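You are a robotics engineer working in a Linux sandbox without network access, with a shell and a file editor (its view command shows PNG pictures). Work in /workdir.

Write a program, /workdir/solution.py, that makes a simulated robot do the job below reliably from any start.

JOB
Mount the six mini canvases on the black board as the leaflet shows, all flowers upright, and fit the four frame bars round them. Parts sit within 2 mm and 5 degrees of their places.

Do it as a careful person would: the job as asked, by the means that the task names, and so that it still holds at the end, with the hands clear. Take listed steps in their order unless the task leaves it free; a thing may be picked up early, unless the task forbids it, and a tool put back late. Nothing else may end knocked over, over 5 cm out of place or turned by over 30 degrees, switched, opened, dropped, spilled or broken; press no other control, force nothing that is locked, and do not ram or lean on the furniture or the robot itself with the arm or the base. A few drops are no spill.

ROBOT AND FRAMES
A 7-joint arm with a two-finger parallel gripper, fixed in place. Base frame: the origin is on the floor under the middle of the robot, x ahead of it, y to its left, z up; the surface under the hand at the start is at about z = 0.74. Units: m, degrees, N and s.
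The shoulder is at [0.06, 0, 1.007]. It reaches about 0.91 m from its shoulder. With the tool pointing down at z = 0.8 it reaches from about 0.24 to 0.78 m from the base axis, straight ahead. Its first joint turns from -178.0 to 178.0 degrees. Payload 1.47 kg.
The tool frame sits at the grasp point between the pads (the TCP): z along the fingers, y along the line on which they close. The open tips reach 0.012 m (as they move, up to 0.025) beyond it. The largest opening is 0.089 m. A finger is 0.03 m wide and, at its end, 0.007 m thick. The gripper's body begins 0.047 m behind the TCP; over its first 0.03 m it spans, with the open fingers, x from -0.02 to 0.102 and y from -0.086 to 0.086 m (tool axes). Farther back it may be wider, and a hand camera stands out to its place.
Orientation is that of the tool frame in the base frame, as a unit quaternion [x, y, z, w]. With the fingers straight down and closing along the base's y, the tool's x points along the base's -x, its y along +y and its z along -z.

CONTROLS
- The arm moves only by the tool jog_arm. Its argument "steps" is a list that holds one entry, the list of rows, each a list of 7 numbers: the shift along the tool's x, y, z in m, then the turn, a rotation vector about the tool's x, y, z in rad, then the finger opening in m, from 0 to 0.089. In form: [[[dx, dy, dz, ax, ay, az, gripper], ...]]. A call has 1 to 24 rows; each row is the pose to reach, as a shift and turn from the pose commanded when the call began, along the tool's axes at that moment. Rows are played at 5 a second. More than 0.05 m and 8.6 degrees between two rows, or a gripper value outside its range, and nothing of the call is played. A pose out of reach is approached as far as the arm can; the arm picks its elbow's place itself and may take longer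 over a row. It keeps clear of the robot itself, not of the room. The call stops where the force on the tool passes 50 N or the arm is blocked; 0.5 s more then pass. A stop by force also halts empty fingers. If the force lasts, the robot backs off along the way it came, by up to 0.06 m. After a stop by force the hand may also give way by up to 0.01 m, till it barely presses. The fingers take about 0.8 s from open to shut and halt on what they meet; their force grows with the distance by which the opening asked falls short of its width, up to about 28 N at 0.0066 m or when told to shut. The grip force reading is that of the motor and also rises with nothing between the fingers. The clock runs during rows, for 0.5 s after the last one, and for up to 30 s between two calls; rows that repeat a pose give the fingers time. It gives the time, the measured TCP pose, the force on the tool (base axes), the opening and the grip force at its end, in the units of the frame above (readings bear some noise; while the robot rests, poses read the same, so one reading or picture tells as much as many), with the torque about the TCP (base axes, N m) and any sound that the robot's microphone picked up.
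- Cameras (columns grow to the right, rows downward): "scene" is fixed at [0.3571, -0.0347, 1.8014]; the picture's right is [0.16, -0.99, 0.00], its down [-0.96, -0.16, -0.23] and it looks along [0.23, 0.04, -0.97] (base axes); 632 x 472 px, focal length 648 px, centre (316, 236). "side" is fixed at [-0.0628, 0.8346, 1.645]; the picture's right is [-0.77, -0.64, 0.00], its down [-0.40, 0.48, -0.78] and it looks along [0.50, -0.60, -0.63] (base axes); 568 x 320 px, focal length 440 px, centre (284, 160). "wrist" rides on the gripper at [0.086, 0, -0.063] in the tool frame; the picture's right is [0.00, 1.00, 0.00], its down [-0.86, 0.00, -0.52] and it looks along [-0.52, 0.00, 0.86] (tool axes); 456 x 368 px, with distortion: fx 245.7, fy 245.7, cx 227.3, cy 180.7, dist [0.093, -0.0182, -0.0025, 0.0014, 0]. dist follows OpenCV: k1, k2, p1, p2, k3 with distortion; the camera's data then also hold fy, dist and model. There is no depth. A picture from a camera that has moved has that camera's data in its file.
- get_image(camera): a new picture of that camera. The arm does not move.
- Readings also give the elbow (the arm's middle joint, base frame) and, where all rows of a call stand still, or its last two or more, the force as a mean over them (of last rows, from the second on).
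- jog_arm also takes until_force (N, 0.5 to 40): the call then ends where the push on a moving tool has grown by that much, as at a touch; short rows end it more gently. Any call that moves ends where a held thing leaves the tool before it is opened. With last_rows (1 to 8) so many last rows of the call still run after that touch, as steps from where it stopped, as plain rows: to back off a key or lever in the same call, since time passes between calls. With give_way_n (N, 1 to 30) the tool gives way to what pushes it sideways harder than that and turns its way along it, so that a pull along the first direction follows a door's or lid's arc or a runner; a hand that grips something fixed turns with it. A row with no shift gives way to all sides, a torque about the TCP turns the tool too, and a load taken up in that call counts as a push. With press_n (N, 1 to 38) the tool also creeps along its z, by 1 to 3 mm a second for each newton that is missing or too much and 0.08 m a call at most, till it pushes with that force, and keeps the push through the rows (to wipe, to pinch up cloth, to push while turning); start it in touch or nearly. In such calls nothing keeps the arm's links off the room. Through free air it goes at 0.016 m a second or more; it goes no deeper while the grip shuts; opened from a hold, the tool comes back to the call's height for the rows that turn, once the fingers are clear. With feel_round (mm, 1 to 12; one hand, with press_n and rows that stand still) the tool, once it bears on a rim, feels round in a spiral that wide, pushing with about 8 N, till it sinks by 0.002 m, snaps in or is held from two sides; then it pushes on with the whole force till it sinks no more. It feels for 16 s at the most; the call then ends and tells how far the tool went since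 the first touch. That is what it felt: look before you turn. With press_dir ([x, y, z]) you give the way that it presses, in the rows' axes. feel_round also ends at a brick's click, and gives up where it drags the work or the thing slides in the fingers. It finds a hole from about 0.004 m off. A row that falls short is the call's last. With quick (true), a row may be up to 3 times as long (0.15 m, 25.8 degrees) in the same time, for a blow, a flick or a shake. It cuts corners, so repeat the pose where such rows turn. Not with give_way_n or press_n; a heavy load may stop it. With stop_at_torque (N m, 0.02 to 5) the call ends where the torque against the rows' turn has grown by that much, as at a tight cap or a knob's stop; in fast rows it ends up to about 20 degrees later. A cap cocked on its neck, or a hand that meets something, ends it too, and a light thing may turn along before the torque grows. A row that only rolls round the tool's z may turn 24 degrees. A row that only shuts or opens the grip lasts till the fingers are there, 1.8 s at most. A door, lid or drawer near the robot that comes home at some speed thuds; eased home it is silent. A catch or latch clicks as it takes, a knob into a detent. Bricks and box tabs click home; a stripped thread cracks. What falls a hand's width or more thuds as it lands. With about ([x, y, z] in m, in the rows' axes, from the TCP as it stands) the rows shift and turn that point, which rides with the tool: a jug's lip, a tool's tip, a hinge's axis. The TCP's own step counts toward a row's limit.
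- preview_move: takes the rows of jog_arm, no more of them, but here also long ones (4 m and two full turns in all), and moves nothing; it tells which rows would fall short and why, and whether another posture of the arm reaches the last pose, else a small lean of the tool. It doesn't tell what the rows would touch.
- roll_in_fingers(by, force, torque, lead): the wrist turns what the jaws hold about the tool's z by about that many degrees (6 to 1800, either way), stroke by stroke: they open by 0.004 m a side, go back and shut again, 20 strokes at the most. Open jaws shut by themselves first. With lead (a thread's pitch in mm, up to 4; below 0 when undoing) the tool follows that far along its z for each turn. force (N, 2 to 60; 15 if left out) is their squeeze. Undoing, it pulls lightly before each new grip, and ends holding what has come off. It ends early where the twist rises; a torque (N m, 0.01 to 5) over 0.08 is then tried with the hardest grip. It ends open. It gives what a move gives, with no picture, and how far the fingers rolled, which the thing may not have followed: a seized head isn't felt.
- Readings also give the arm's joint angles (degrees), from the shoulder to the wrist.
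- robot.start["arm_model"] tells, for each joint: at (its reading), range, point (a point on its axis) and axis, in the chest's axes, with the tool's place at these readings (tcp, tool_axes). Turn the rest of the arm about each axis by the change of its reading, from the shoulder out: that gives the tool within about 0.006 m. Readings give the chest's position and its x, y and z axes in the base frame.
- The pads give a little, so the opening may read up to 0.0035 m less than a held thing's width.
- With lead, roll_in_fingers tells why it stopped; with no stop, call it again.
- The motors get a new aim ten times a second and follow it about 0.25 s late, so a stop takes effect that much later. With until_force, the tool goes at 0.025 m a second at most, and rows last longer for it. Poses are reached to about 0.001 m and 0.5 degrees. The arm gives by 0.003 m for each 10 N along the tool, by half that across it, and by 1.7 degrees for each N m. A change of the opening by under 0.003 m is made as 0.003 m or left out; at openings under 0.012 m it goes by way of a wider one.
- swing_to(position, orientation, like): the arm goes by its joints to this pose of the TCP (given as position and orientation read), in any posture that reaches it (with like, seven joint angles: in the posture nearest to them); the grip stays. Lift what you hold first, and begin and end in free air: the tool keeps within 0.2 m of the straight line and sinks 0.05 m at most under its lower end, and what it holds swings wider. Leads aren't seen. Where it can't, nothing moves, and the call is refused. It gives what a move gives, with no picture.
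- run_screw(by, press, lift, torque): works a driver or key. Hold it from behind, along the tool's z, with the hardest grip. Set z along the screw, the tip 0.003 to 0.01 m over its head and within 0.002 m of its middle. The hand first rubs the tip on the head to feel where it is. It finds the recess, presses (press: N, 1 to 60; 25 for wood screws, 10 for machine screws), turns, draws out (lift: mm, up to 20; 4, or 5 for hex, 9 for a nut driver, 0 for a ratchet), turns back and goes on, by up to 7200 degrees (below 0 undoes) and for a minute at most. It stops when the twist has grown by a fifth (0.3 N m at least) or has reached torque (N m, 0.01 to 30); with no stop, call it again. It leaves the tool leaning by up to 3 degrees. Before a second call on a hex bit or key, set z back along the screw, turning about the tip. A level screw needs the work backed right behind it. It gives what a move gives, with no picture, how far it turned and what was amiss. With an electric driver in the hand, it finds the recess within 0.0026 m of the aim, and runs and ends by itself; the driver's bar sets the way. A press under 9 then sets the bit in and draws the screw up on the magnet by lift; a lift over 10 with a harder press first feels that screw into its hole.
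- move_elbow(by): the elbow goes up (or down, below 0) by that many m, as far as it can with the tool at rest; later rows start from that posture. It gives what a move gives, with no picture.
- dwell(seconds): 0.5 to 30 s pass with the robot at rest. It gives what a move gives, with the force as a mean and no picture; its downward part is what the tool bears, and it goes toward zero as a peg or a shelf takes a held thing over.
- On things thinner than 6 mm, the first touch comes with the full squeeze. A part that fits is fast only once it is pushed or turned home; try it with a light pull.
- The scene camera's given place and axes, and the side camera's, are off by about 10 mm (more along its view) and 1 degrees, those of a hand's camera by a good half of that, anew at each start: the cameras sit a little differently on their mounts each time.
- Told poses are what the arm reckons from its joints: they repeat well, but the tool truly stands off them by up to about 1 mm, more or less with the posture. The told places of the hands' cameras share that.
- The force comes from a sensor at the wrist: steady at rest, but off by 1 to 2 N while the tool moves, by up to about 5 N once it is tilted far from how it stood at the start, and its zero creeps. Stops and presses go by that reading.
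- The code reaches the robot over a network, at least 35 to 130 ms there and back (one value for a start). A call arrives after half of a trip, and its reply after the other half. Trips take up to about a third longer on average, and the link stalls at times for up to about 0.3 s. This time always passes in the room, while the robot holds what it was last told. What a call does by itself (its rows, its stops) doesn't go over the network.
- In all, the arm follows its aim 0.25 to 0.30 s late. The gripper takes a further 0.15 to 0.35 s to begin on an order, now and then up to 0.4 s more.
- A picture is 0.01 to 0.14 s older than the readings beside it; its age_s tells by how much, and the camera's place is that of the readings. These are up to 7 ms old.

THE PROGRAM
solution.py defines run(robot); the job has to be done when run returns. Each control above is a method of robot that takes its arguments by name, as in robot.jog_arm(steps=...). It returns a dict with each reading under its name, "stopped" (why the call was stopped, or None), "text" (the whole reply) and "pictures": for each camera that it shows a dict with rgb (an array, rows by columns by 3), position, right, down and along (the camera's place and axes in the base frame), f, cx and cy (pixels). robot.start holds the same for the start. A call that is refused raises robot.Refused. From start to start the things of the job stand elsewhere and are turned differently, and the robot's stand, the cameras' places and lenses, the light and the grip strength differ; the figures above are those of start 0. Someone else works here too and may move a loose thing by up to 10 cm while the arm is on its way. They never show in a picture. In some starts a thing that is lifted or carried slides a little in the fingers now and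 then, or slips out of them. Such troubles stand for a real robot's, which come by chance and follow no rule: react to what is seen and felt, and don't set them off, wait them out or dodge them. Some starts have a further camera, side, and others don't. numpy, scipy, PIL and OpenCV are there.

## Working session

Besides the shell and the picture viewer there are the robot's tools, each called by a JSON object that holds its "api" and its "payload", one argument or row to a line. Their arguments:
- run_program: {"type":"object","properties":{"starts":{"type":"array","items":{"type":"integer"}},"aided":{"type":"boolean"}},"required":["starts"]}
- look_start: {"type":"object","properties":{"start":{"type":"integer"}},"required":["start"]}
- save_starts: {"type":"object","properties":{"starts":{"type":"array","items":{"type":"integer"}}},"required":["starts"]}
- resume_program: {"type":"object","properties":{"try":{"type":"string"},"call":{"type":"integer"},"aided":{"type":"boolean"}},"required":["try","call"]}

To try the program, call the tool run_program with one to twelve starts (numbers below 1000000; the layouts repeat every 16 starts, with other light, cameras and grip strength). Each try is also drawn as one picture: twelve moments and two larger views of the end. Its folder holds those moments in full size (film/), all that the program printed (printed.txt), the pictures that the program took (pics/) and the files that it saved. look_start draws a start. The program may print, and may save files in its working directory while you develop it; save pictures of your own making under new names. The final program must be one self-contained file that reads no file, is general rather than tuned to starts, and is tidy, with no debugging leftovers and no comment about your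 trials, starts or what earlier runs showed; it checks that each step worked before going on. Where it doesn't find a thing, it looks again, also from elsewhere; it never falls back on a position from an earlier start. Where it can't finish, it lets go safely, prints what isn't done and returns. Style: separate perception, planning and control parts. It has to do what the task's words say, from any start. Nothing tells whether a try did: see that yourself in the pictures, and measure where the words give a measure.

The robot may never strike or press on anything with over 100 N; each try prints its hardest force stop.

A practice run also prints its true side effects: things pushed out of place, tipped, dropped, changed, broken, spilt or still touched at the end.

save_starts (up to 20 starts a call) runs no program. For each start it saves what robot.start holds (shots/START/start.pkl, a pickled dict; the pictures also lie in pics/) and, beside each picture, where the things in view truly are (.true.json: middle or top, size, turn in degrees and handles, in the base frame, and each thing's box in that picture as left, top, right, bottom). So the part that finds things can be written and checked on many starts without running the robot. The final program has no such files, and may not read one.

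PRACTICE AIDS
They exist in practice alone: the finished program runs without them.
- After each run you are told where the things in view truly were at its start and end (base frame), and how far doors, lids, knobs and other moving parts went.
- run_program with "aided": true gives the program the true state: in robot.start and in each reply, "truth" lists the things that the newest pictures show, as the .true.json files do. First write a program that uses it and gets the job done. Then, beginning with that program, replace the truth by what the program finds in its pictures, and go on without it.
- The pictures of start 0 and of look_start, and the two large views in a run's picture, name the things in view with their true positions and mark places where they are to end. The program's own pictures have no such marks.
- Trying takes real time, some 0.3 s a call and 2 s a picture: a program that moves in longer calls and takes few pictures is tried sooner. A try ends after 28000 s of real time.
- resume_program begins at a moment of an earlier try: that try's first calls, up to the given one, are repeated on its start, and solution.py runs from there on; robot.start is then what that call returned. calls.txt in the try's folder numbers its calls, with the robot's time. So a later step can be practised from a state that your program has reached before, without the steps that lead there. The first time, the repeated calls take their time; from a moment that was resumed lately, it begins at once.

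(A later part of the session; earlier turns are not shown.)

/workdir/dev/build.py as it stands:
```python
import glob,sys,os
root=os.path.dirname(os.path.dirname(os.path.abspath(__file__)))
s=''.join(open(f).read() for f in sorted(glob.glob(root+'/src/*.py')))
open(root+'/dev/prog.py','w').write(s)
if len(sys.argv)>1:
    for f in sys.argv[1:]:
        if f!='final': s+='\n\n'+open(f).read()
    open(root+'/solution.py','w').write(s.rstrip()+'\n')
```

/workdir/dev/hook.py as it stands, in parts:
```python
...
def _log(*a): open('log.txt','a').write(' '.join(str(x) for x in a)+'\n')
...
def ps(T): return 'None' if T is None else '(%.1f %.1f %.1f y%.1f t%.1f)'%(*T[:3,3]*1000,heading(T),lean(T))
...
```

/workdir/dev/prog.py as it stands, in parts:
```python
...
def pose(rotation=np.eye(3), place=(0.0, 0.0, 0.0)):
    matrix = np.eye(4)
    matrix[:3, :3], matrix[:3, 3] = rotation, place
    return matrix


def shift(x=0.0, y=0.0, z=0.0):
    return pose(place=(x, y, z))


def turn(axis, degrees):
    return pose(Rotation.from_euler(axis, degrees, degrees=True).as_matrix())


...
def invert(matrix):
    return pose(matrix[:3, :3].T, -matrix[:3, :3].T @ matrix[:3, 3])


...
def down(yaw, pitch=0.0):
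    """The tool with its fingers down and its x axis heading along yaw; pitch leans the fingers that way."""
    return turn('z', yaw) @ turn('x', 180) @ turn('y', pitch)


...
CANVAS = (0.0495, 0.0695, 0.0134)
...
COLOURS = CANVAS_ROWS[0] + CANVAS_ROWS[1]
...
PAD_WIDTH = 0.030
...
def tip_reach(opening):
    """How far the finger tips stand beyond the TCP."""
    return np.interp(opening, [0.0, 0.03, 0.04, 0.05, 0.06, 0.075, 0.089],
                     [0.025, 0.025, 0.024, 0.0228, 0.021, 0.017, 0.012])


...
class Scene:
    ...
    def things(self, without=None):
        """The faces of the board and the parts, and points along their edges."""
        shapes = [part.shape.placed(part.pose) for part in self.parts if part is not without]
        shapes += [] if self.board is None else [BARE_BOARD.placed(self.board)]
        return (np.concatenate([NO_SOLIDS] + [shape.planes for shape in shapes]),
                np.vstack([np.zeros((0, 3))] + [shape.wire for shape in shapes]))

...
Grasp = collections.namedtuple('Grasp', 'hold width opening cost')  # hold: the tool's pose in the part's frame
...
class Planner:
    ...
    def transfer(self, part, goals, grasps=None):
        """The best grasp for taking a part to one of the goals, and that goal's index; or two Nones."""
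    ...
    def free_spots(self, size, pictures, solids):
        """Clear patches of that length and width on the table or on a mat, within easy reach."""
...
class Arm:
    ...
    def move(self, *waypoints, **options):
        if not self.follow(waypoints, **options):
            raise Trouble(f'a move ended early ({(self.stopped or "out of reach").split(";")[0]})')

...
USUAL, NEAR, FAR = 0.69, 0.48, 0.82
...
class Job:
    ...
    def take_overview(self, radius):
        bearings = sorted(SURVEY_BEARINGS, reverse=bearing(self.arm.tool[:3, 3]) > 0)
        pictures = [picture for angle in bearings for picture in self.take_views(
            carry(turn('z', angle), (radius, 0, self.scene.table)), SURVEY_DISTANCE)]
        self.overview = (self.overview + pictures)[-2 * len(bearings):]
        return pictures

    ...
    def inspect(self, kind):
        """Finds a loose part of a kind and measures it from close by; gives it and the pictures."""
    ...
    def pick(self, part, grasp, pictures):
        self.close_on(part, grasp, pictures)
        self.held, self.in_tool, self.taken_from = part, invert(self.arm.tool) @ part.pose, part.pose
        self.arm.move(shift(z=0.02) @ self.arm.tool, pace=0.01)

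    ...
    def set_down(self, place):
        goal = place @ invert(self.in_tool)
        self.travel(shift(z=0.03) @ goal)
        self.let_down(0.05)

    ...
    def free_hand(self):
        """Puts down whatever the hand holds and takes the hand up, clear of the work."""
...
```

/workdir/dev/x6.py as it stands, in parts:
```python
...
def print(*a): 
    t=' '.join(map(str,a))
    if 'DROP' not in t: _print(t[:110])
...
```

View /workdir/view/a.png

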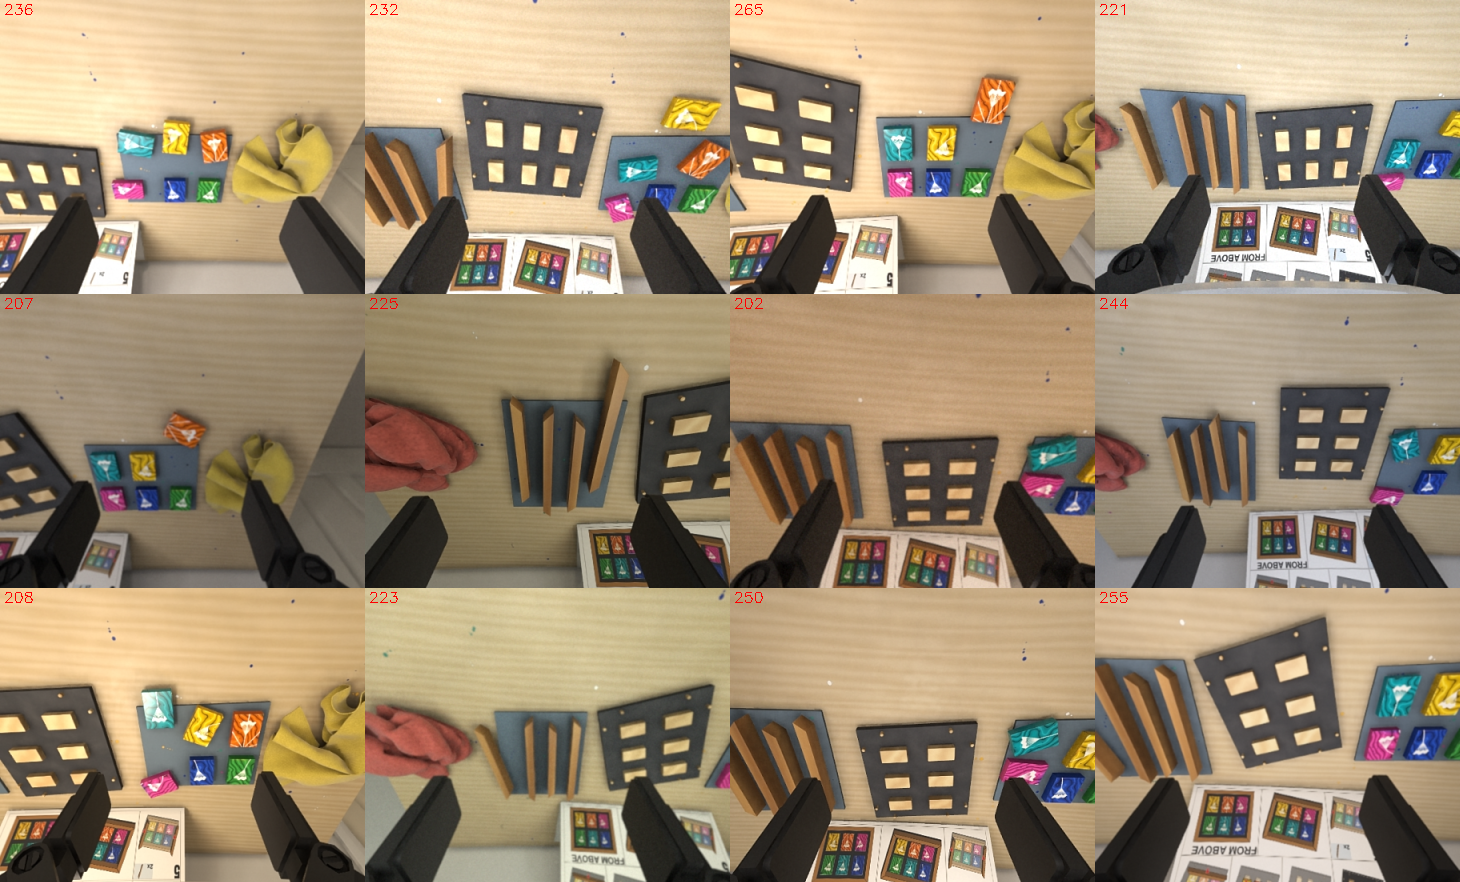

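{"api": "run_program", "payload": {
  "starts": [101,236,232,265,221,207,225,202,244,223],
  "aided": true
}}

```text
start 101: the program ran to its end; ended at 536 s after 377 calls; force stops 0; side effects: none; picture: runs/032_start101/film.png
truly, at the start (base frame, m): backing board middle [0.608, 0.002, 0.753], turned -92.0 degrees; blue mini canvas middle [0.655, 0.29, 0.753], turned -90.0 degrees; teal mini canvas middle [0.548, 0.19, 0.753], turned -100.0 degrees; green mini canvas middle [0.655, 0.37, 0.753], turned -92.0 degrees; yellow mini canvas middle [0.464, 0.344, 0.747], turned -175.0 degrees; orange mini canvas middle [0.551, 0.353, 0.753], turned -89.0 degrees; pink mini canvas middle [0.672, 0.18, 0.753], turned -115.0 degrees; long frame bar middle [0.6, -0.191, 0.761], turned 175.0 degrees; short frame bar middle [0.595, -0.24, 0.761], turned 175.0 degrees; long frame bar middle [0.591, -0.29, 0.761], turned -5.0 degrees; short frame bar middle [0.629, -0.347, 0.761], turned -16.0 degrees; mini canvas board middle [0.605, 0.29, 0.743], turned -90.0 degrees
truly, at the end (base frame, m): backing board middle [0.606, 0.002, 0.753], turned -92.0 degrees; blue mini canvas middle [0.651, 0.067, 0.765], turned -92.0 degrees; teal mini canvas middle [0.649, 0.001, 0.765], turned -92.0 degrees; green mini canvas middle [0.647, -0.064, 0.765], turned -92.0 degrees; yellow mini canvas middle [0.56, -0.062, 0.765], turned -92.0 degrees; orange mini canvas middle [0.563, 0.004, 0.765], turned -92.0 degrees; pink mini canvas middle [0.565, 0.07, 0.765], turned -92.0 degrees; long frame bar middle [0.704, 0.0, 0.769], turned -92.0 degrees; short frame bar middle [0.603, -0.108, 0.769], turned 178.0 degrees; long frame bar middle [0.508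, 0.006, 0.769], turned 88.0 degrees; short frame bar middle [0.609, 0.113, 0.769], turned -2.0 degrees; frame bar board middle [0.593, -0.265, 0.743], turned -95.0 degrees; float frame leaflet middle [0.883, 0.028, 0.873], turned -86.0 degrees; mini canvas board middle [0.605, 0.29, 0.743], turned -90.0 degrees
Done: the six canvases and the four frame bars sit in their places.
pics 88 cpu 91

start 236: the program ran to its end; ended at 575 s after 384 calls; force stops 0; side effects: none; picture: runs/032_start236/film.png
truly, at the start (base frame, m): backing board middle [0.642, -0.051, 0.753], turned -96.0 degrees; blue mini canvas middle [0.664, 0.243, 0.753], turned -91.0 degrees; teal mini canvas middle [0.531, 0.165, 0.753], turned 168.0 degrees; green mini canvas middle [0.665, 0.323, 0.753], turned -93.0 degrees; yellow mini canvas middle [0.516, 0.247, 0.753], turned 84.0 degrees; orange mini canvas middle [0.538, 0.327, 0.753], turned 100.0 degrees; pink mini canvas middle [0.659, 0.132, 0.753], turned -180.0 degrees; long frame bar middle [0.5, -0.218, 0.761], turned -1.0 degrees; short frame bar middle [0.568, -0.257, 0.761], turned 179.0 degrees; long frame bar middle [0.606, -0.328, 0.761], turned 2.0 degrees; short frame bar middle [0.608, -0.378, 0.761], turned 2.0 degrees; mini canvas board middle [0.614, 0.243, 0.743], turned -91.0 degrees; yellow towel middle [0.585, 0.486, 0.762], its own corners [[0.529, 0.531, 0.741], [0.491, 0.446, 0.768], [0.517, 0.419, 0.741], [0.724, 0.424, 0.743]], 28% lying open
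truly, at the end (base frame, m): backing board middle [0.641, -0.05, 0.753], turned -96.0 degrees; blue mini canvas middle [0.691, 0.011, 0.765], turned -96.0 degrees; teal mini canvas middle [0.684, -0.054, 0.765], turned -96.0 degrees; green mini canvas middle [0.677, -0.12, 0.765], turned -95.0 degrees; yellow mini canvas middle [0.592, -0.111, 0.765], turned -96.0 degrees; orange mini canvas middle [0.598, -0.046, 0.765], turned -96.0 degrees; pink mini canvas middle [0.605, 0.02, 0.765], turned -95.0 degrees; long frame bar middle [0.544, -0.041, 0.769], turned 85.0 degrees; short frame bar middle [0.631, -0.161, 0.769], turned 174.0 degrees; long frame bar middle [0.739, -0.06, 0.769], turned -96.0 degrees; short frame bar middle [0.652, 0.06, 0.769], turned -5.0 degrees; frame bar board middle [0.605, -0.303, 0.743], turned -88.0 degrees; float frame leaflet middle [0.882, -0.07, 0.873], turned -90.0 degrees; mini canvas board middle [0.614, 0.243, 0.743], turned -91.0 degrees
Done: the six canvases and the four frame bars sit in their places.
pics 89 cpu 87

start 232: the program ran to its end; ended at 587 s after 381 calls; force stops 0; side effects: none; picture: runs/032_start232/film.png
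truly, at the start (base frame, m): backing board middle [0.59, -0.035, 0.753], turned -96.0 degrees; blue mini canvas middle [0.705, 0.24, 0.753], turned -90.0 degrees; teal mini canvas middle [0.626, 0.178, 0.753], turned -170.0 degrees; green mini canvas middle [0.705, 0.32, 0.753], turned -92.0 degrees; yellow mini canvas middle [0.511, 0.24, 0.747], turned 173.0 degrees; orange mini canvas middle [0.602, 0.293, 0.753], turned 65.0 degrees; pink mini canvas middle [0.739, 0.164, 0.753], turned 113.0 degrees; long frame bar middle [0.667, -0.215, 0.761], turned -13.0 degrees; short frame bar middle [0.665, -0.275, 0.761], turned -180.0 degrees; long frame bar middle [0.665, -0.325, 0.761], turned 0.0 degrees; short frame bar middle [0.665, -0.375, 0.761], turned 0.0 degrees; mini canvas board middle [0.655, 0.24, 0.743], turned -90.0 degrees
truly, at the end (base frame, m): backing board middle [0.59, -0.035, 0.753], turned -96.0 degrees; blue mini canvas middle [0.64, 0.027, 0.765], turned -96.0 degrees; teal mini canvas middle [0.633, -0.039, 0.765], turned -96.0 degrees; green mini canvas middle [0.626, -0.105, 0.765], turned -96.0 degrees; yellow mini canvas middle [0.541, -0.096, 0.765], turned -96.0 degrees; orange mini canvas middle [0.548, -0.03, 0.765], turned -96.0 degrees; pink mini canvas middle [0.555, 0.036, 0.765], turned -96.0 degrees; long frame bar middle [0.493, -0.025, 0.769], turned 84.0 degrees; short frame bar middle [0.579, -0.145, 0.769], turned 174.0 degrees; long frame bar middle [0.688, -0.045, 0.769], turned -96.0 degrees; short frame bar middle [0.602, 0.076, 0.769], turned -6.0 degrees; frame bar board middle [0.665, -0.3, 0.743], turned -90.0 degrees; float frame leaflet middle [0.943, -0.04, 0.873], turned -92.0 degrees; mini canvas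 board middle [0.655, 0.24, 0.743], turned -90.0 degrees
Trying again: the short frame bar is no longer where it was.
Done: the six canvases and the four frame bars sit in their places.
pics 89 cpu 83

start 265: the program ran to its end; ended at 830 s after 538 calls; force stops 0; side effects: none; picture: runs/032_start265/film.png
truly, at the start (base frame, m): backing board middle [0.54, 0.071, 0.753], turned -13.0 degrees; blue mini canvas middle [0.655, 0.34, 0.753], turned -90.0 degrees; teal mini canvas middle [0.555, 0.26, 0.753], turned 92.0 degrees; green mini canvas middle [0.655, 0.42, 0.753], turned -92.0 degrees; yellow mini canvas middle [0.555, 0.34, 0.753], turned -90.0 degrees; orange mini canvas middle [0.475, 0.419, 0.75], turned 82.0 degrees; pink mini canvas middle [0.655, 0.26, 0.753], turned 92.0 degrees; long frame bar middle [0.508, -0.074, 0.751], turned 174.0 degrees; short frame bar middle [0.615, -0.175, 0.761], turned -180.0 degrees; long frame bar middle [0.615, -0.225, 0.761], turned 0.0 degrees; short frame bar middle [0.615, -0.275, 0.761], turned 0.0 degrees; mini canvas board middle [0.605, 0.34, 0.743], turned -90.0 degrees; yellow towel middle [0.585, 0.586, 0.762], its own corners [[0.529, 0.631, 0.741], [0.491, 0.546, 0.768], [0.517, 0.519, 0.741], [0.724, 0.524, 0.743]], 28% lying open
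truly, at the end (base frame, m): backing board middle [0.54, 0.072, 0.753], turned -13.0 degrees; blue mini canvas middle [0.486, 0.129, 0.765], turned -13.0 degrees; teal mini canvas middle [0.55, 0.114, 0.765], turned -13.0 degrees; green mini canvas middle [0.615, 0.1, 0.765], turned -13.0 degrees; yellow mini canvas middle [0.595, 0.015, 0.765], turned -13.0 degrees; orange mini canvas middle [0.53, 0.03, 0.765], turned -13.0 degrees; pink mini canvas middle [0.467, 0.045, 0.765], turned -13.0 degrees; long frame bar middle [0.563, 0.168, 0.769], turned -13.0 degrees; short frame bar middle [0.649, 0.047, 0.769], turned -103.0 degrees; long frame bar middle [0.518, -0.023, 0.769], turned 167.0 degrees; short frame bar middle [0.433, 0.097, 0.769], turned 77.0 degrees; frame bar board middle [0.615, -0.2, 0.743], turned -90.0 degrees; float frame leaflet middle [0.88, 0.045, 0.873], turned -86.0 degrees; mini canvas board middle [0.605, 0.34, 0.743], turned -90.0 degrees
Trying again: a move ended early (stopped in row 4: the held thing left the tool).
Done: the six canvases and the four frame bars sit in their places.
pics 125 cpu 85

start 221: the program ran to its end; ended at 558 s after 389 calls; force stops 0; side effects: none; picture: runs/032_start221/film.png
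truly, at the start (base frame, m): backing board middle [0.624, 0.013, 0.753], turned -86.0 degrees; blue mini canvas middle [0.655, 0.29, 0.753], turned -90.0 degrees; teal mini canvas middle [0.626, 0.213, 0.753], turned -92.0 degrees; green mini canvas middle [0.655, 0.37, 0.753], turned -92.0 degrees; yellow mini canvas middle [0.556, 0.312, 0.753], turned -9.0 degrees; orange mini canvas middle [0.464, 0.371, 0.747], turned -16.0 degrees; pink mini canvas middle [0.712, 0.204, 0.752], turned -172.0 degrees; long frame bar middle [0.615, -0.162, 0.761], turned 177.0 degrees; short frame bar middle [0.612, -0.212, 0.761], turned 177.0 degrees; long frame bar middle [0.61, -0.262, 0.761], turned -3.0 degrees; short frame bar middle [0.615, -0.359, 0.755], turned 178.0 degrees; frame bar board middle [0.611, -0.237, 0.743], turned -93.0 degrees
truly, at the end (base frame, m): backing board middle [0.624, 0.013, 0.753], turned -86.0 degrees; blue mini canvas middle [0.662, 0.082, 0.765], turned -86.0 degrees; teal mini canvas middle [0.666, 0.016, 0.765], turned -86.0 degrees; green mini canvas middle [0.671, -0.049, 0.765], turned -86.0 degrees; yellow mini canvas middle [0.585, -0.055, 0.765], turned -86.0 degrees; orange mini canvas middle [0.581, 0.011, 0.765], turned -86.0 degrees; pink mini canvas middle [0.576, 0.076, 0.765], turned -86.0 degrees; long frame bar middle [0.525, 0.007, 0.769], turned 94.0 degrees; short frame bar middle [0.632, -0.097, 0.769], turned -176.0 degrees; long frame bar middle [0.722, 0.02, 0.769], turned -86.0 degrees; short frame bar middle [0.616, 0.124, 0.769], turned 4.0 degrees; frame bar board middle [0.611, -0.237, 0.743], turned -93.0 degrees; float frame leaflet middle [0.886, -0.043, 0.873], turned -89.0 degrees; mini canvas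 board middle [0.605, 0.29, 0.743], turned -90.0 degrees
Trying again: a move ended early (stopped in row 6: the held thing left the tool).
Done: the six canvases and the four frame bars sit in their places.
pics 91 cpu 89

start 207: the program ran to its end; ended at 628 s after 451 calls; force stops 0; side effects: none; picture: runs/032_start207/film.png
truly, at the start (base frame, m): backing board middle [0.575, 0.002, 0.753], turned 15.0 degrees; blue mini canvas middle [0.655, 0.29, 0.753], turned -90.0 degrees; teal mini canvas middle [0.555, 0.21, 0.753], turned 92.0 degrees; green mini canvas middle [0.655, 0.37, 0.753], turned -92.0 degrees; yellow mini canvas middle [0.555, 0.29, 0.753], turned -90.0 degrees; orange mini canvas middle [0.468, 0.378, 0.75], turned -27.0 degrees; pink mini canvas middle [0.655, 0.21, 0.753], turned 92.0 degrees; long frame bar middle [0.615, -0.175, 0.761], turned -180.0 degrees; short frame bar middle [0.615, -0.225, 0.761], turned -180.0 degrees; long frame bar middle [0.615, -0.275, 0.761], turned 0.0 degrees; short frame bar middle [0.622, -0.355, 0.76], turned -166.0 degrees; mini canvas board middle [0.605, 0.29, 0.743], turned -90.0 degrees; yellow towel middle [0.585, 0.536, 0.762], its own corners [[0.529, 0.581, 0.741], [0.491, 0.496, 0.768], [0.517, 0.469, 0.741], [0.724, 0.474, 0.743]], 28% lying open
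truly, at the end (base frame, m): backing board middle [0.575, 0.001, 0.753], turned 15.0 degrees; blue mini canvas middle [0.65, -0.023, 0.765], turned -165.0 degrees; teal mini canvas middle [0.586, -0.041, 0.765], turned -166.0 degrees; green mini canvas middle [0.523, -0.057, 0.765], turned -165.0 degrees; yellow mini canvas middle [0.5, 0.026, 0.765], turned -165.0 degrees; orange mini canvas middle [0.565, 0.043, 0.765], turned -165.0 degrees; pink mini canvas middle [0.628, 0.06, 0.765], turned -165.0 degrees; long frame bar middle [0.6, -0.094, 0.769], turned -165.0 degrees; short frame bar middle [0.468, -0.028, 0.769], turned 105.0 degrees; long frame bar middle [0.551, 0.096, 0.769], turned 15.0 degrees; short frame bar middle [0.683, 0.029, 0.769], turned -75.0 degrees; frame bar board middle [0.615, -0.25, 0.743], turned -90.0 degrees; float frame leaflet middle [0.88, 0.007, 0.873], turned -94.0 degrees; mini canvas board middle [0.605, 0.29, 0.743], turned -90.0 degrees
Trying again: the short frame bar does not seem to sit in its place.
Done: the six canvases and the four frame bars sit in their places.
pics 94 cpu 98

start 225: the program ran to its end; ended at 564 s after 367 calls; force stops 0; side effects: none; picture: runs/032_start225/film.png
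truly, at the start (base frame, m): backing board middle [0.578, -0.009, 0.753], turned -170.0 degrees; blue mini canvas middle [0.669, 0.285, 0.753], turned -93.0 degrees; teal mini canvas middle [0.557, 0.184, 0.753], turned 63.0 degrees; green mini canvas middle [0.673, 0.365, 0.753], turned -95.0 degrees; yellow mini canvas middle [0.462, 0.299, 0.747], turned -103.0 degrees; orange mini canvas middle [0.573, 0.37, 0.753], turned 85.0 degrees; pink mini canvas middle [0.692, 0.199, 0.753], turned 116.0 degrees; long frame bar middle [0.542, -0.189, 0.761], turned 177.0 degrees; short frame bar middle [0.61, -0.233, 0.761], turned 179.0 degrees; long frame bar middle [0.609, -0.283, 0.761], turned -1.0 degrees; short frame bar middle [0.58, -0.327, 0.761], turned -179.0 degrees; frame bar board middle [0.61, -0.258, 0.743], turned -91.0 degrees; red painting t-shirt middle [0.556, -0.528, 0.775], its own corners (two of the hem, then the upper outer ends) [[0.497, -0.553, 0.741], [0.547, -0.506, 0.741], [0.662, -0.539, 0.741], [0.581, -0.568, 0.741]], the middle of its top edge [0.572, -0.55, 0.817], 17% lying open
truly, at the end (base frame, m): backing board middle [0.579, -0.009, 0.753], turned -170.0 degrees; blue mini canvas middle [0.651, -0.04, 0.765], turned -170.0 degrees; teal mini canvas middle [0.586, -0.051, 0.765], turned -170.0 degrees; green mini canvas middle [0.521, -0.062, 0.765], turned -171.0 degrees; yellow mini canvas middle [0.507, 0.023, 0.765], turned -171.0 degrees; orange mini canvas middle [0.572, 0.033, 0.765], turned -171.0 degrees; pink mini canvas middle [0.637, 0.044, 0.765], turned -170.0 degrees; long frame bar middle [0.595, -0.106, 0.769], turned -171.0 degrees; short frame bar middle [0.469, -0.027, 0.769], turned 100.0 degrees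; long frame bar middle [0.563, 0.088, 0.769], turned 10.0 degrees; short frame bar middle [0.688, 0.009, 0.769], turned -81.0 degrees; frame bar board middle [0.61, -0.258, 0.743], turned -91.0 degrees; float frame leaflet middle [0.877, 0.003, 0.873], turned -86.0 degrees; mini canvas board middle [0.619, 0.288, 0.743], turned -93.0 degrees
Done: the six canvases and the four frame bars sit in their places.
pics 84 cpu 92

start 202: the program ran to its end; ended at 693 s after 450 calls; force stops 0; side effects: none; picture: runs/032_start202/film.png
truly, at the start (base frame, m): backing board middle [0.68, 0.004, 0.753], turned -177.0 degrees; blue mini canvas middle [0.705, 0.29, 0.753], turned -90.0 degrees; teal mini canvas middle [0.585, 0.201, 0.753], turned -158.0 degrees; green mini canvas middle [0.705, 0.37, 0.753], turned -92.0 degrees; yellow mini canvas middle [0.613, 0.301, 0.753], turned 83.0 degrees; orange mini canvas middle [0.558, 0.384, 0.753], turned 179.0 degrees; pink mini canvas middle [0.662, 0.205, 0.753], turned -5.0 degrees; long frame bar middle [0.659, -0.189, 0.761], turned 179.0 degrees; short frame bar middle [0.658, -0.239, 0.761], turned 179.0 degrees; long frame bar middle [0.658, -0.289, 0.761], turned -1.0 degrees; short frame bar middle [0.657, -0.339, 0.761], turned -1.0 degrees; frame bar board middle [0.658, -0.264, 0.743], turned -91.0 degrees
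truly, at the end (base frame, m): backing board middle [0.653, 0.004, 0.753], turned -176.0 degrees; blue mini canvas middle [0.722, -0.034, 0.765], turned -176.0 degrees; teal mini canvas middle [0.656, -0.039, 0.765], turned -176.0 degrees; green mini canvas middle [0.59, -0.043, 0.765], turned -176.0 degrees; yellow mini canvas middle [0.585, 0.042, 0.765], turned -176.0 degrees; orange mini canvas middle [0.65, 0.046, 0.765], turned -176.0 degrees; pink mini canvas middle [0.716, 0.051, 0.765], turned -176.0 degrees; long frame bar middle [0.66, -0.094, 0.769], turned -176.0 degrees; short frame bar middle [0.542, -0.003, 0.769], turned 94.0 degrees; long frame bar middle [0.646, 0.102, 0.769], turned 4.0 degrees; short frame bar middle [0.764, 0.012, 0.769], turned -86.0 degrees; frame bar board middle [0.658, -0.264, 0.743], turned -91.0 degrees; float frame leaflet middle [0.932, -0.04, 0.873], turned -94.0 degrees; mini canvas board middle [0.655, 0.29, 0.743], turned -90.0 degrees
Trying again: the teal canvas cannot be put in its place as it is held.
Trying again: the green canvas is no longer where it was.
Done: the six canvases and the four frame bars sit in their places.
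pics 104 cpu 86

start 244: the program ran to its end; ended at 594 s after 380 calls; force stops 0; side effects: none; picture: runs/032_start244/film.png
truly, at the start (base frame, m): backing board middle [0.526, 0.022, 0.753], turned -1.0 degrees; blue mini canvas middle [0.655, 0.29, 0.753], turned -90.0 degrees; teal mini canvas middle [0.543, 0.197, 0.753], turned 114.0 degrees; green mini canvas middle [0.616, 0.384, 0.753], turned 112.0 degrees; yellow mini canvas middle [0.555, 0.29, 0.753], turned -90.0 degrees; orange mini canvas middle [0.463, 0.361, 0.747], turned -150.0 degrees; pink mini canvas middle [0.704, 0.2, 0.753], turned -9.0 degrees; long frame bar middle [0.605, -0.172, 0.761], turned 176.0 degrees; short frame bar middle [0.563, -0.224, 0.761], turned -1.0 degrees; long frame bar middle [0.599, -0.272, 0.761], turned -4.0 degrees; short frame bar middle [0.596, -0.322, 0.761], turned -4.0 degrees; frame bar board middle [0.6, -0.247, 0.743], turned -94.0 degrees
truly, at the end (base frame, m): backing board middle [0.526, 0.022, 0.753], turned -1.0 degrees; blue mini canvas middle [0.461, 0.066, 0.765], turned -2.0 degrees; teal mini canvas middle [0.527, 0.065, 0.765], turned -1.0 degrees; green mini canvas middle [0.593, 0.063, 0.765], turned -2.0 degrees; yellow mini canvas middle [0.59, -0.023, 0.765], turned -1.0 degrees; orange mini canvas middle [0.524, -0.021, 0.765], turned -1.0 degrees; pink mini canvas middle [0.458, -0.02, 0.765], turned -1.0 degrees; long frame bar middle [0.524, -0.076, 0.769], turned 179.0 degrees; short frame bar middle [0.414, 0.024, 0.769], turned 89.0 degrees; long frame bar middle [0.527, 0.12, 0.769], turned -1.0 degrees; short frame bar middle [0.637, 0.02, 0.769], turned -91.0 degrees; frame bar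 board middle [0.6, -0.247, 0.743], turned -94.0 degrees; float frame leaflet middle [0.869, 0.037, 0.873], turned -88.0 degrees; mini canvas board middle [0.605, 0.29, 0.743], turned -90.0 degrees
Trying again: a move ended early (stopped in row 12: the held thing left the tool).
Done: the six canvases and the four frame bars sit in their places.
pics 85 cpu 83

start 223: the program ran to its end; ended at 609 s after 432 calls; force stops 0; side effects: none; picture: runs/032_start223/film.png
truly, at the start (base frame, m): backing board middle [0.575, 0.002, 0.753], turned 15.0 degrees; blue mini canvas middle [0.655, 0.29, 0.753], turned -90.0 degrees; teal mini canvas middle [0.555, 0.21, 0.753], turned 92.0 degrees; green mini canvas middle [0.655, 0.37, 0.753], turned -92.0 degrees; yellow mini canvas middle [0.555, 0.29, 0.753], turned -90.0 degrees; orange mini canvas middle [0.468, 0.378, 0.75], turned -27.0 degrees; pink mini canvas middle [0.655, 0.21, 0.753], turned 92.0 degrees; long frame bar middle [0.615, -0.175, 0.761], turned -180.0 degrees; short frame bar middle [0.615, -0.225, 0.761], turned -180.0 degrees; long frame bar middle [0.615, -0.275, 0.761], turned 0.0 degrees; short frame bar middle [0.622, -0.355, 0.76], turned -166.0 degrees; frame bar board middle [0.615, -0.25, 0.743], turned -90.0 degrees; red painting t-shirt middle [0.556, -0.528, 0.775], its own corners (two of the hem, then the upper outer ends) [[0.497, -0.553, 0.741], [0.547, -0.506, 0.741], [0.662, -0.539, 0.741], [0.581, -0.568, 0.741]], the middle of its top edge [0.572, -0.55, 0.817], 17% lying open
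truly, at the end (base frame, m): backing board middle [0.576, 0.002, 0.753], turned 15.0 degrees; blue mini canvas middle [0.651, -0.022, 0.765], turned -165.0 degrees; teal mini canvas middle [0.587, -0.039, 0.765], turned -165.0 degrees; green mini canvas middle [0.523, -0.056, 0.765], turned -165.0 degrees; yellow mini canvas middle [0.501, 0.027, 0.765], turned -166.0 degrees; orange mini canvas middle [0.565, 0.044, 0.765], turned -165.0 degrees; pink mini canvas middle [0.629, 0.061, 0.765], turned -165.0 degrees; long frame bar middle [0.601, -0.092, 0.769], turned -165.0 degrees; short frame bar middle [0.469, -0.026, 0.769], turned 105.0 degrees; long frame bar middle [0.551, 0.097, 0.769], turned 15.0 degrees; short frame bar middle [0.683, 0.031, 0.769], turned -75.0 degrees; frame bar board middle [0.615, -0.25, 0.743], turned -90.0 degrees; float frame leaflet middle [0.88, 0.007, 0.873], turned -94.0 degrees; mini canvas board middle [0.605, 0.29, 0.743], turned -90.0 degrees
Trying again: the short frame bar does not seem to sit in its place.
Done: the six canvases and the four frame bars sit in their places.
pics 94 cpu 101
```

```bash
cd /workdir; grep -h -A1 "^calibrate" runs/032_*/log.txt | grep -v "^calibrate\|^--\|swing" | cut -c1-150; grep -h "^  -> True" runs/032_*/log.txt | cut -c1-130; echo; grep -n -B12 -A14 "TROUBLE insert" runs/032_start202/log.txt | cut -c1-190 | head -40; for s in 207 223; do echo; grep -n -B12 -A12 "TROUBLE insert" runs/032_start$s/log.txt | cut -c1-170; done
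```

```text
  -> True (642.4 -49.7 753.3 y-95.9 t0.2) [0.4 1.3 0.3 0.1 0.2] [ 78.96  -3.3  -50.46] leaflet (800.0 -72.0 740.0 y-90.0 t0.0)
  -> True (607.6 2.0 753.4 y-91.8 t0.1) [-0.4 -0.   0.4  0.2  0.1] [ 91.09   4.26 -76.05] leaflet (799.3 33.9 740.0 y-87.0 t0.0)
  -> True (680.1 4.4 753.9 y-177.1 t0.1) [ 0.1  0.4  0.9 -0.1  0.1] [ 87.56  -4.24 -68.43] leaflet (839.3 -38.6 740.0 y-94.0 t0.0)
  -> True (574.5 2.0 754.3 y-164.9 t0.1) [-0.5  0.   1.3  0.1  0.1] [ 92.84   6.87 -74.9 ] leaflet (787.4 21.1 740.0 y-94.0 t0.0)
  -> True (623.4 13.0 753.6 y-85.9 t0.0) [-0.6 -0.   0.6  0.1  0. ] [ 85.79  -3.17 -75.81] leaflet (800.4 -45.0 740.0 y-89.5 t0.0)
  -> True (575.0 2.3 754.1 y-165.1 t0.1) [-0.   0.3  1.1 -0.1  0.1] [ 83.5    2.9  -62.57] leaflet (789.6 20.4 740.0 y-95.5 t0.0)
  -> True (578.0 -8.4 753.7 y-170.0 t0.1) [0.  0.6 0.7 0.  0.1] [ 79.58   4.24 -49.05] leaflet (785.7 2.8 740.0 y-86.0 t0.0)
  -> True (590.3 -35.2 753.6 y-95.7 t0.1) [ 0.3 -0.2  0.6  0.3  0.1] [ 86.48  -0.6  -59.89] leaflet (847.2 -42.2 740.0 y-91.5 t0.0
  -> True (642.4 -49.7 753.3 y-95.9 t0.2) [0.4 1.3 0.3 0.1 0.2] [ 78.96  -3.3  -50.46] leaflet (800.0 -72.0 740.0 y-90.0 t0.0)
  -> True (525.9 21.7 754.1 y-1.3 t0.1) [-0.1 -0.3  1.1 -0.3  0.1] [ 95.57  -2.58 -58.42] leaflet (767.4 30.8 740.0 y-88.0 t0.0)
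  -> True (540.1 71.4 754.3 y-12.7 t0.1) [0.1 0.4 1.3 0.3 0.1] [ 91.39   0.23 -65.11] leaflet (790.8 44.4 740.0 y-86.5 t0.0)

32-   board sup 0.95 [-0.15 -0.29 -0.06] [0.03 0.04 0.07]
33-   confirm blue True [-0.4 -0.1  1.8] [0.1 0.2 0. ] [-0.   0.3  1.4 -0.1  0.3]
34-inspect call 68 pic 23 teal
35-examine call 68 pic 23 teal
36-  -> teal(585.1 201.1 752.4 y-158.6 t0.6) s0.84 [ 0.1  0.1 -0.6 -0.6  0.6]
37-pick call 77 pic 27 teal
38-  -> teal(585.0 201.2 752.6 y-158.6 t0.6) s0.84 [-0.   0.2 -0.4 -0.6  0.6] open 65.5 w 50.0 pitch 1 cost 0.0 j [-14.  39.  41. 104. -32.  51. 110.]
39-insert call 87 pic 28
40-align call 87 pic 28 0.04
41-   held sup 0.93 [-0.4   1.15  5.37] [-9.82 -0.03 -0.31] [-0.1 -1.6  4.6 -0.3  8.3]
42-   board sup 0.93 [ 0.28  0.15 -0.31] [-0.08  0.01  0.  ]
43-  TROUBLE align the teal canvas cannot be put in its place as it is held
44:  TROUBLE insert the teal canvas cannot be put in its place as it is held
45-free_hand call 89 pic 29
46-set_down call 91 pic 29
47-   stop 94 stopped in row 8: the force on the tool changed by as much as was asked; the commanded pos [476.8  -0.6 771.3] [ 0.3 -0.1  0.6]
48-inspect call 98 pic 29 teal
49-examine call 98 pic 29 teal
50-  -> teal(479.9 -0.3 746.7 y-89.3 t0.4) s0.99 [-0.1 -0.3 -0.3 -0.3  0.4]
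51-pick call 102 pic 31 teal
52-  -> teal(480.0 -0.3 746.9 y-89.4 t0.2) s0.99 [ 0.  -0.3 -0.1 -0.4  0.2] open 65.5 w 50.0 pitch 0 cost 0.0 j [-60.  20.  59. 138. -29.  35.  21.]
53-insert call 111 pic 32
54-align call 111 pic 32 0.04
55-   held sup 0.98 [-0.18  0.52  0.76] [ 0.06 -0.03 -0.31] [ 0.1 -0.2  0.2 -0.3  0.2]
56-   board sup 0.93 [ 0.08 -0.22  0.06] [ 0.01 -0.09  0.04]
57-align call 114 pic 33 0.014
58-   held sup 1.00 [-0.05  0.03  0.  ] [ 0.08 -0.01 -0.06] [-0.1 -0.6  0.3 -0.4  0.2]

207-align call 419 pic 85 0.04
208-   held sup 0.92 [-0.97 -0.5  -2.02] [-0.04  2.27 -0.26] [-1.2  1.  -1.4 -0.6  1.2]
209-   board sup 0.93 [0.27 0.68 0.82] [ 0.03 -0.07  0.07]
210-   held sup 0.94 [0.03 0.16 0.86] [ 0.01 -0.42  0.09] [-0.9 -0.1 -1.2  0.1 -1.4]
211-   board sup 0.93 [-0.24 -0.22 -0.02] [ 0.02  0.01 -0.08]
212-align call 423 pic 87 0.014
213-   held sup 0.99 [-0.02  0.11  1.23] [-0.   -0.47 -0.01] [-0.6  0.5 -0.2  0.  -1.5]
214-   board sup 0.95 [-0.08 -0.18 -0.22] [-0.05  0.   -0.05]
215-   stop 431 stopped in row 6: the force on the tool changed by as much as was asked; the commanded pos [678.5  45.9 806. ] [-0.2 -0.2 -0.4]
216-   at release [-0.16 -0.55  2.37] F [-0.4 -0.3 -0.5]
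217-   board sup 0.94 [ 0.39  0.19 -0.53] [-0.01 -0.05  0.03]
218-   confirm short False [-0.1  0.1  2.1] [-0.   1.7  0. ] [-0.7  0.3  2.9 -0.1  1.7]
219:  TROUBLE insert the short frame bar does not seem to sit in its place
220-free_hand call 436 pic 89
221-inspect call 438 pic 89 short
222-examine call 438 pic 89 short
223-  -> short(681.5 29.3 769.4 y-74.9 t1.0) s0.98 [-1.5  0.3  0.4  0.1  1. ]
224-   board sup 0.93 [ 0.24 -0.58  0.11] [ 0.03  0.2  -0.18]
225-   confirm short True [-0.1 -0.1 -0.9] [-0.   0.1  0.4] [-1.2  0.3  0.4  0.1  0.2]
226-check_board call 443 pic 91
227-find_board_again call 443 pic 91
228-   board sup 0.96 [ 0.14 -0.22 -0.22] [ 0.02 -0.06  0.17]
229-   board sup 0.91 [ 0.06  0.27 -0.16] [-0.09 -0.06  0.1 ]
230-   confirm blue True [-0.  -0.5  0.7] [0.5 0.  0. ] [-0.9 -0.   0.8 -0.   0.5]
231-   confirm teal True [0.3 0.1 0.9] [ 0.7 -0.5 -0.6] [-0.8  0.3  1.   0.4  0.8]

202-align call 400 pic 85 0.04
203-   held sup 0.89 [ 0.17 -0.62  1.6 ] [-0.02 -0.68 -0.23] [-0.8  0.2  1.2 -0.4 -0.3]
204-   board sup 0.94 [ 0.31 -0.64  0.15] [-0.04 -0.   -0.1 ]
205-   held sup 0.95 [-0.4  -0.04 -0.15] [-0.02  0.74 -0.13] [-0.5 -0.   1.2 -0.4 -0.3]
206-   board sup 0.96 [-0.36  0.17  0.01] [-0.02  0.01  0.12]
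207-align call 404 pic 87 0.014
208-   held sup 1.00 [0.14 0.33 0.62] [ 0.03 -0.57  0.26] [ 0.1  0.3  2.2 -0.2 -0.5]
209-   board sup 0.93 [-0.09 -0.14 -0.03] [-0.02  0.01 -0.12]
210-   stop 412 stopped in row 6: the force on the tool changed by as much as was asked; the commanded pos [678.9  45.5 804.4] [-0.8  0.2  0.3]
211-   at release [ 0.05 -0.37  2.22] F [-1.1  0.8  1.3]
212-   board sup 0.92 [ 0.58  0.25 -0.05] [-0.03 -0.05  0.08]
213-   confirm short False [0.  0.2 3.2] [-0.   0.5 -0.2] [-0.  -0.5  3.6 -0.6  0.5]
214:  TROUBLE insert the short frame bar does not seem to sit in its place
215-free_hand call 417 pic 89
216-inspect call 419 pic 89 short
217-examine call 419 pic 89 short
218-  -> short(682.3 29.9 768.8 y-75.6 t2.3) s0.98 [-0.7 -1.1 -0.2 -0.6  2.3]
219-   board sup 0.91 [-0.27 -0.31 -0.15] [ 0.07  0.22 -0.14]
220-   confirm short True [ 0.2 -0.1 -1.1] [-0.1  0.1 -0.1] [-0.1 -0.7 -0.4 -0.6  0.2]
221-check_board call 424 pic 91
222-find_board_again call 424 pic 91
223-   board sup 0.95 [ 0.44  0.22 -0.47] [-0.01 -0.1  -0.02]
224-   board sup 0.91 [-0.27 -0.    0.17] [-0.03  0.06  0.14]
225-   confirm blue True [-0.2 -0.8  1.4] [0.  0.  0.4] [-0.9  0.4  1.1  0.   0.2]
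226-   confirm teal True [-0.2  0.4  1.7] [-0.1 -1.4  0.2] [-0.4 -0.5  1.2 -0.2  1.3]
```

```bash
cd /workdir; grep "^topple\|^pick\|TROUBLE\|^park\|^push\|^survey\|holes" runs/032_start265/log.txt | cut -c1-130 | tail -22; grep -h "at release" runs/032_*/log.txt | sed 's/[][]/ /g' | awk '{x=$3<0?-$3:$3;y=$4<0?-$4:$4; if(x>mx)mx=x; if(y>my)my=y; if($5>mz)mz=$5; if($9<2)n++} END{print NR,mx,my,mz,n}'; grep -h "confirm.*False" runs/032_*/log.txt | cut -c1-120; grep -h "held sup" runs/032_*/log.txt | awk '{print $3}' | sort | head -8 | xargs; grep -h "board sup" runs/032_*/log.txt | awk '{print $3}' | sort | head -8 | xargs
```

```text
pick call 110 pic 32 green
pick call 146 pic 39 pink
pick call 179 pic 45 orange
pick call 243 pic 54 yellow
pick call 285 pic 64 long
  TROUBLE align a move ended early (stopped in row 4: the held thing left the tool)
  TROUBLE insert a move ended early (stopped in row 4: the held thing left the tool)
pick call 305 pic 69 long
topple call 334 pic 75 long
look_for_holes call 348 pic 82 long
   holes [0.61, None] [-0.5 -0.6  1.1 -0.1  1.5]
   holes [0.61, None] [-0.5 -0.6  1.1 -0.1  1.5]
park call 370 pic 92 long
pick call 370 pic 92 long
topple call 392 pic 95 long
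look_for_holes call 406 pic 102 long
   holes [0.35, None] [-0.1 -0.2 -0.5  0.  -0.2]
   holes [0.35, None] [-0.1 -0.2 -0.5  0.  -0.2]
pick call 409 pic 103 long
pick call 439 pic 106 long
pick call 474 pic 112 short
pick call 507 pic 118 short
99 1.17 1.43 2.66 7
   confirm short False [-0.1  0.1  2.1] [-0.   1.7  0. ] [-0.7  0.3  2.9 -0.1  1.7]
   confirm short False [0.  0.2 3.2] [-0.   0.5 -0.2] [-0.  -0.5  3.6 -0.6  0.5]
0.82 0.84 0.85 0.85 0.87 0.87 0.88 0.88
0.71 0.71 0.73 0.73 0.74 0.75 0.75 0.75
```

```bash
cd /workdir/dev; cat > x7.py <<'E'
# stress: stand two canvases on their edges first
def stand(job,kind,long_edge):
    part,pictures=job.inspect(kind); pl=job.planner; h=CANVAS[2]
    rest=turn('z',90*long_edge); length,width=CANVAS[1::-1] if long_edge else CANVAS[:2]
    spots=pl.free_spots((.09,.09),job.take_overview(NEAR),job.scene.things(part)[0])
    for sense in (1,-1):
        corner=shift(0,sense*(width/2-.007),.002-h/2)@down(-90*sense,58)
        g=Grasp(rest@corner@shift(PAD_WIDTH/2,0,-tip_reach(length)),length,None,0)
        places=[p@turn('z',yaw)@turn('x',sense*90)@shift(0,sense*width/2,0)@invert(rest) for p in spots for yaw in (0,180)]
        grasp,i=pl.transfer(part,places,[g])
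        if grasp:
            job.pick(part,grasp,pictures); job.set_down(places[i]); job.arm.move(shift(z=.06)@job.arm.tool)
            _log('STOOD',kind,ps(part.pose)); return part
_complete=Job.complete
def complete(s,kinds):
    if kinds is not COLOURS: return
    stood=[]
    for long_edge in (1,0):
        for kind in COLOURS:
            if kind in [p.kind for p in stood]: continue
            try: p=stand(s,kind,long_edge)
            except Trouble as e: _log('stand failed',e); s.free_hand(); p=None
            if p: stood.append(p); break
    for p in stood: p.pose=shift(*p.pose[:2,3],s.scene.table+.015)@turn('z',30)
    print('stood',[p.kind for p in stood]); _complete(s,[p.kind for p in stood])
Job.complete=complete
E
python3 build.py hook.py x7.py
```

```text
(no output)
```

{"api": "run_program", "payload": {
  "starts": [3,12],
  "aided": true
}}

```text
start 3: the program ran to its end; ended at 1164 s after 817 calls; force stops 0; side effects: none; picture: runs/033_start3/film.png
truly, at the start (base frame, m): backing board middle [0.513, -0.045, 0.753], turned 17.0 degrees; blue mini canvas middle [0.655, 0.24, 0.753], turned -90.0 degrees; teal mini canvas middle [0.547, 0.141, 0.753], turned 106.0 degrees; green mini canvas middle [0.655, 0.32, 0.753], turned -92.0 degrees; yellow mini canvas middle [0.555, 0.24, 0.753], turned -90.0 degrees; orange mini canvas middle [0.537, 0.325, 0.753], turned -149.0 degrees; pink mini canvas middle [0.707, 0.143, 0.752], turned -163.0 degrees; long frame bar middle [0.602, -0.246, 0.761], turned 173.0 degrees; short frame bar middle [0.596, -0.296, 0.761], turned 173.0 degrees; long frame bar middle [0.59, -0.346, 0.761], turned -7.0 degrees; short frame bar middle [0.628, -0.409, 0.761], turned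 11.0 degrees; yellow towel middle [0.585, 0.486, 0.762], its own corners [[0.529, 0.53, 0.741], [0.491, 0.446, 0.768], [0.517, 0.419, 0.741], [0.725, 0.424, 0.743]], 28% lying open; mini canvas board middle [0.605, 0.24, 0.743], turned -90.0 degrees
truly, at the end (base frame, m): backing board middle [0.513, -0.046, 0.753], turned 16.0 degrees; blue mini canvas middle [0.589, -0.068, 0.765], turned -164.0 degrees; teal mini canvas middle [0.547, 0.141, 0.753], turned 106.0 degrees; green mini canvas middle [0.42, 0.137, 0.765], turned 133.0 degrees; yellow mini canvas middle [0.555, 0.24, 0.753], turned -90.0 degrees; orange mini canvas middle [0.537, 0.325, 0.753], turned -149.0 degrees; pink mini canvas middle [0.564, 0.014, 0.765], turned -164.0 degrees; long frame bar middle [0.602, -0.246, 0.761], turned 173.0 degrees; short frame bar middle [0.596, -0.296, 0.761], turned 173.0 degrees; long frame bar middle [0.59, -0.346, 0.761], turned -7.0 degrees; short frame bar middle [0.628, -0.409, 0.761], turned 11.0 degrees; frame bar board middle [0.593, -0.321, 0.743], turned -97.0 degrees; float frame leaflet middle [0.89, -0.039, 0.873], turned -89.0 degrees; mini canvas board middle [0.605, 0.24, 0.743], turned -90.0 degrees
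stood ['pink', 'blue']
Trying again: a move ended early (stopped in row 8: the held thing left the tool).
Trying again: a move ended early (stopped in row 13: the held thing left the tool).
Done: the six canvases and the four frame bars sit in their places.
pics 261 cpu 85

start 12: the program ran to its end; ended at 479 s after 268 calls; force stops 0; side effects: none; picture: runs/033_start12/film.png
truly, at the start (base frame, m): backing board middle [0.642, -0.051, 0.753], turned -96.0 degrees; blue mini canvas middle [0.664, 0.243, 0.753], turned -91.0 degrees; teal mini canvas middle [0.531, 0.165, 0.753], turned 168.0 degrees; green mini canvas middle [0.665, 0.323, 0.753], turned -93.0 degrees; yellow mini canvas middle [0.516, 0.247, 0.753], turned 84.0 degrees; orange mini canvas middle [0.538, 0.327, 0.753], turned 100.0 degrees; pink mini canvas middle [0.659, 0.132, 0.753], turned -180.0 degrees; long frame bar middle [0.5, -0.218, 0.761], turned -1.0 degrees; short frame bar middle [0.568, -0.257, 0.761], turned 179.0 degrees; long frame bar middle [0.606, -0.328, 0.761], turned 2.0 degrees; short frame bar middle [0.608, -0.378, 0.761], turned 2.0 degrees
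truly, at the end (base frame, m): backing board middle [0.642, -0.051, 0.753], turned -96.0 degrees; blue mini canvas middle [0.691, 0.011, 0.765], turned -95.0 degrees; teal mini canvas middle [0.685, -0.056, 0.765], turned -96.0 degrees; green mini canvas middle [0.665, 0.323, 0.753], turned -93.0 degrees; yellow mini canvas middle [0.516, 0.247, 0.753], turned 84.0 degrees; orange mini canvas middle [0.538, 0.327, 0.753], turned 100.0 degrees; pink mini canvas middle [0.659, 0.132, 0.753], turned -180.0 degrees; long frame bar middle [0.5, -0.218, 0.761], turned -1.0 degrees; short frame bar middle [0.568, -0.257, 0.761], turned 179.0 degrees; long frame bar middle [0.606, -0.328, 0.761], turned 2.0 degrees; short frame bar middle [0.608, -0.378, 0.761], turned 2.0 degrees; frame bar board middle [0.605, -0.303, 0.743], turned -88.0 degrees; float frame leaflet middle [0.882, -0.07, 0.873], turned -90.0 degrees; mini canvas board middle [0.614, 0.243, 0.743], turned -91.0 degrees
stood ['teal', 'blue']
Done: the six canvases and the four frame bars sit in their places.
pics 82 cpu 98
```

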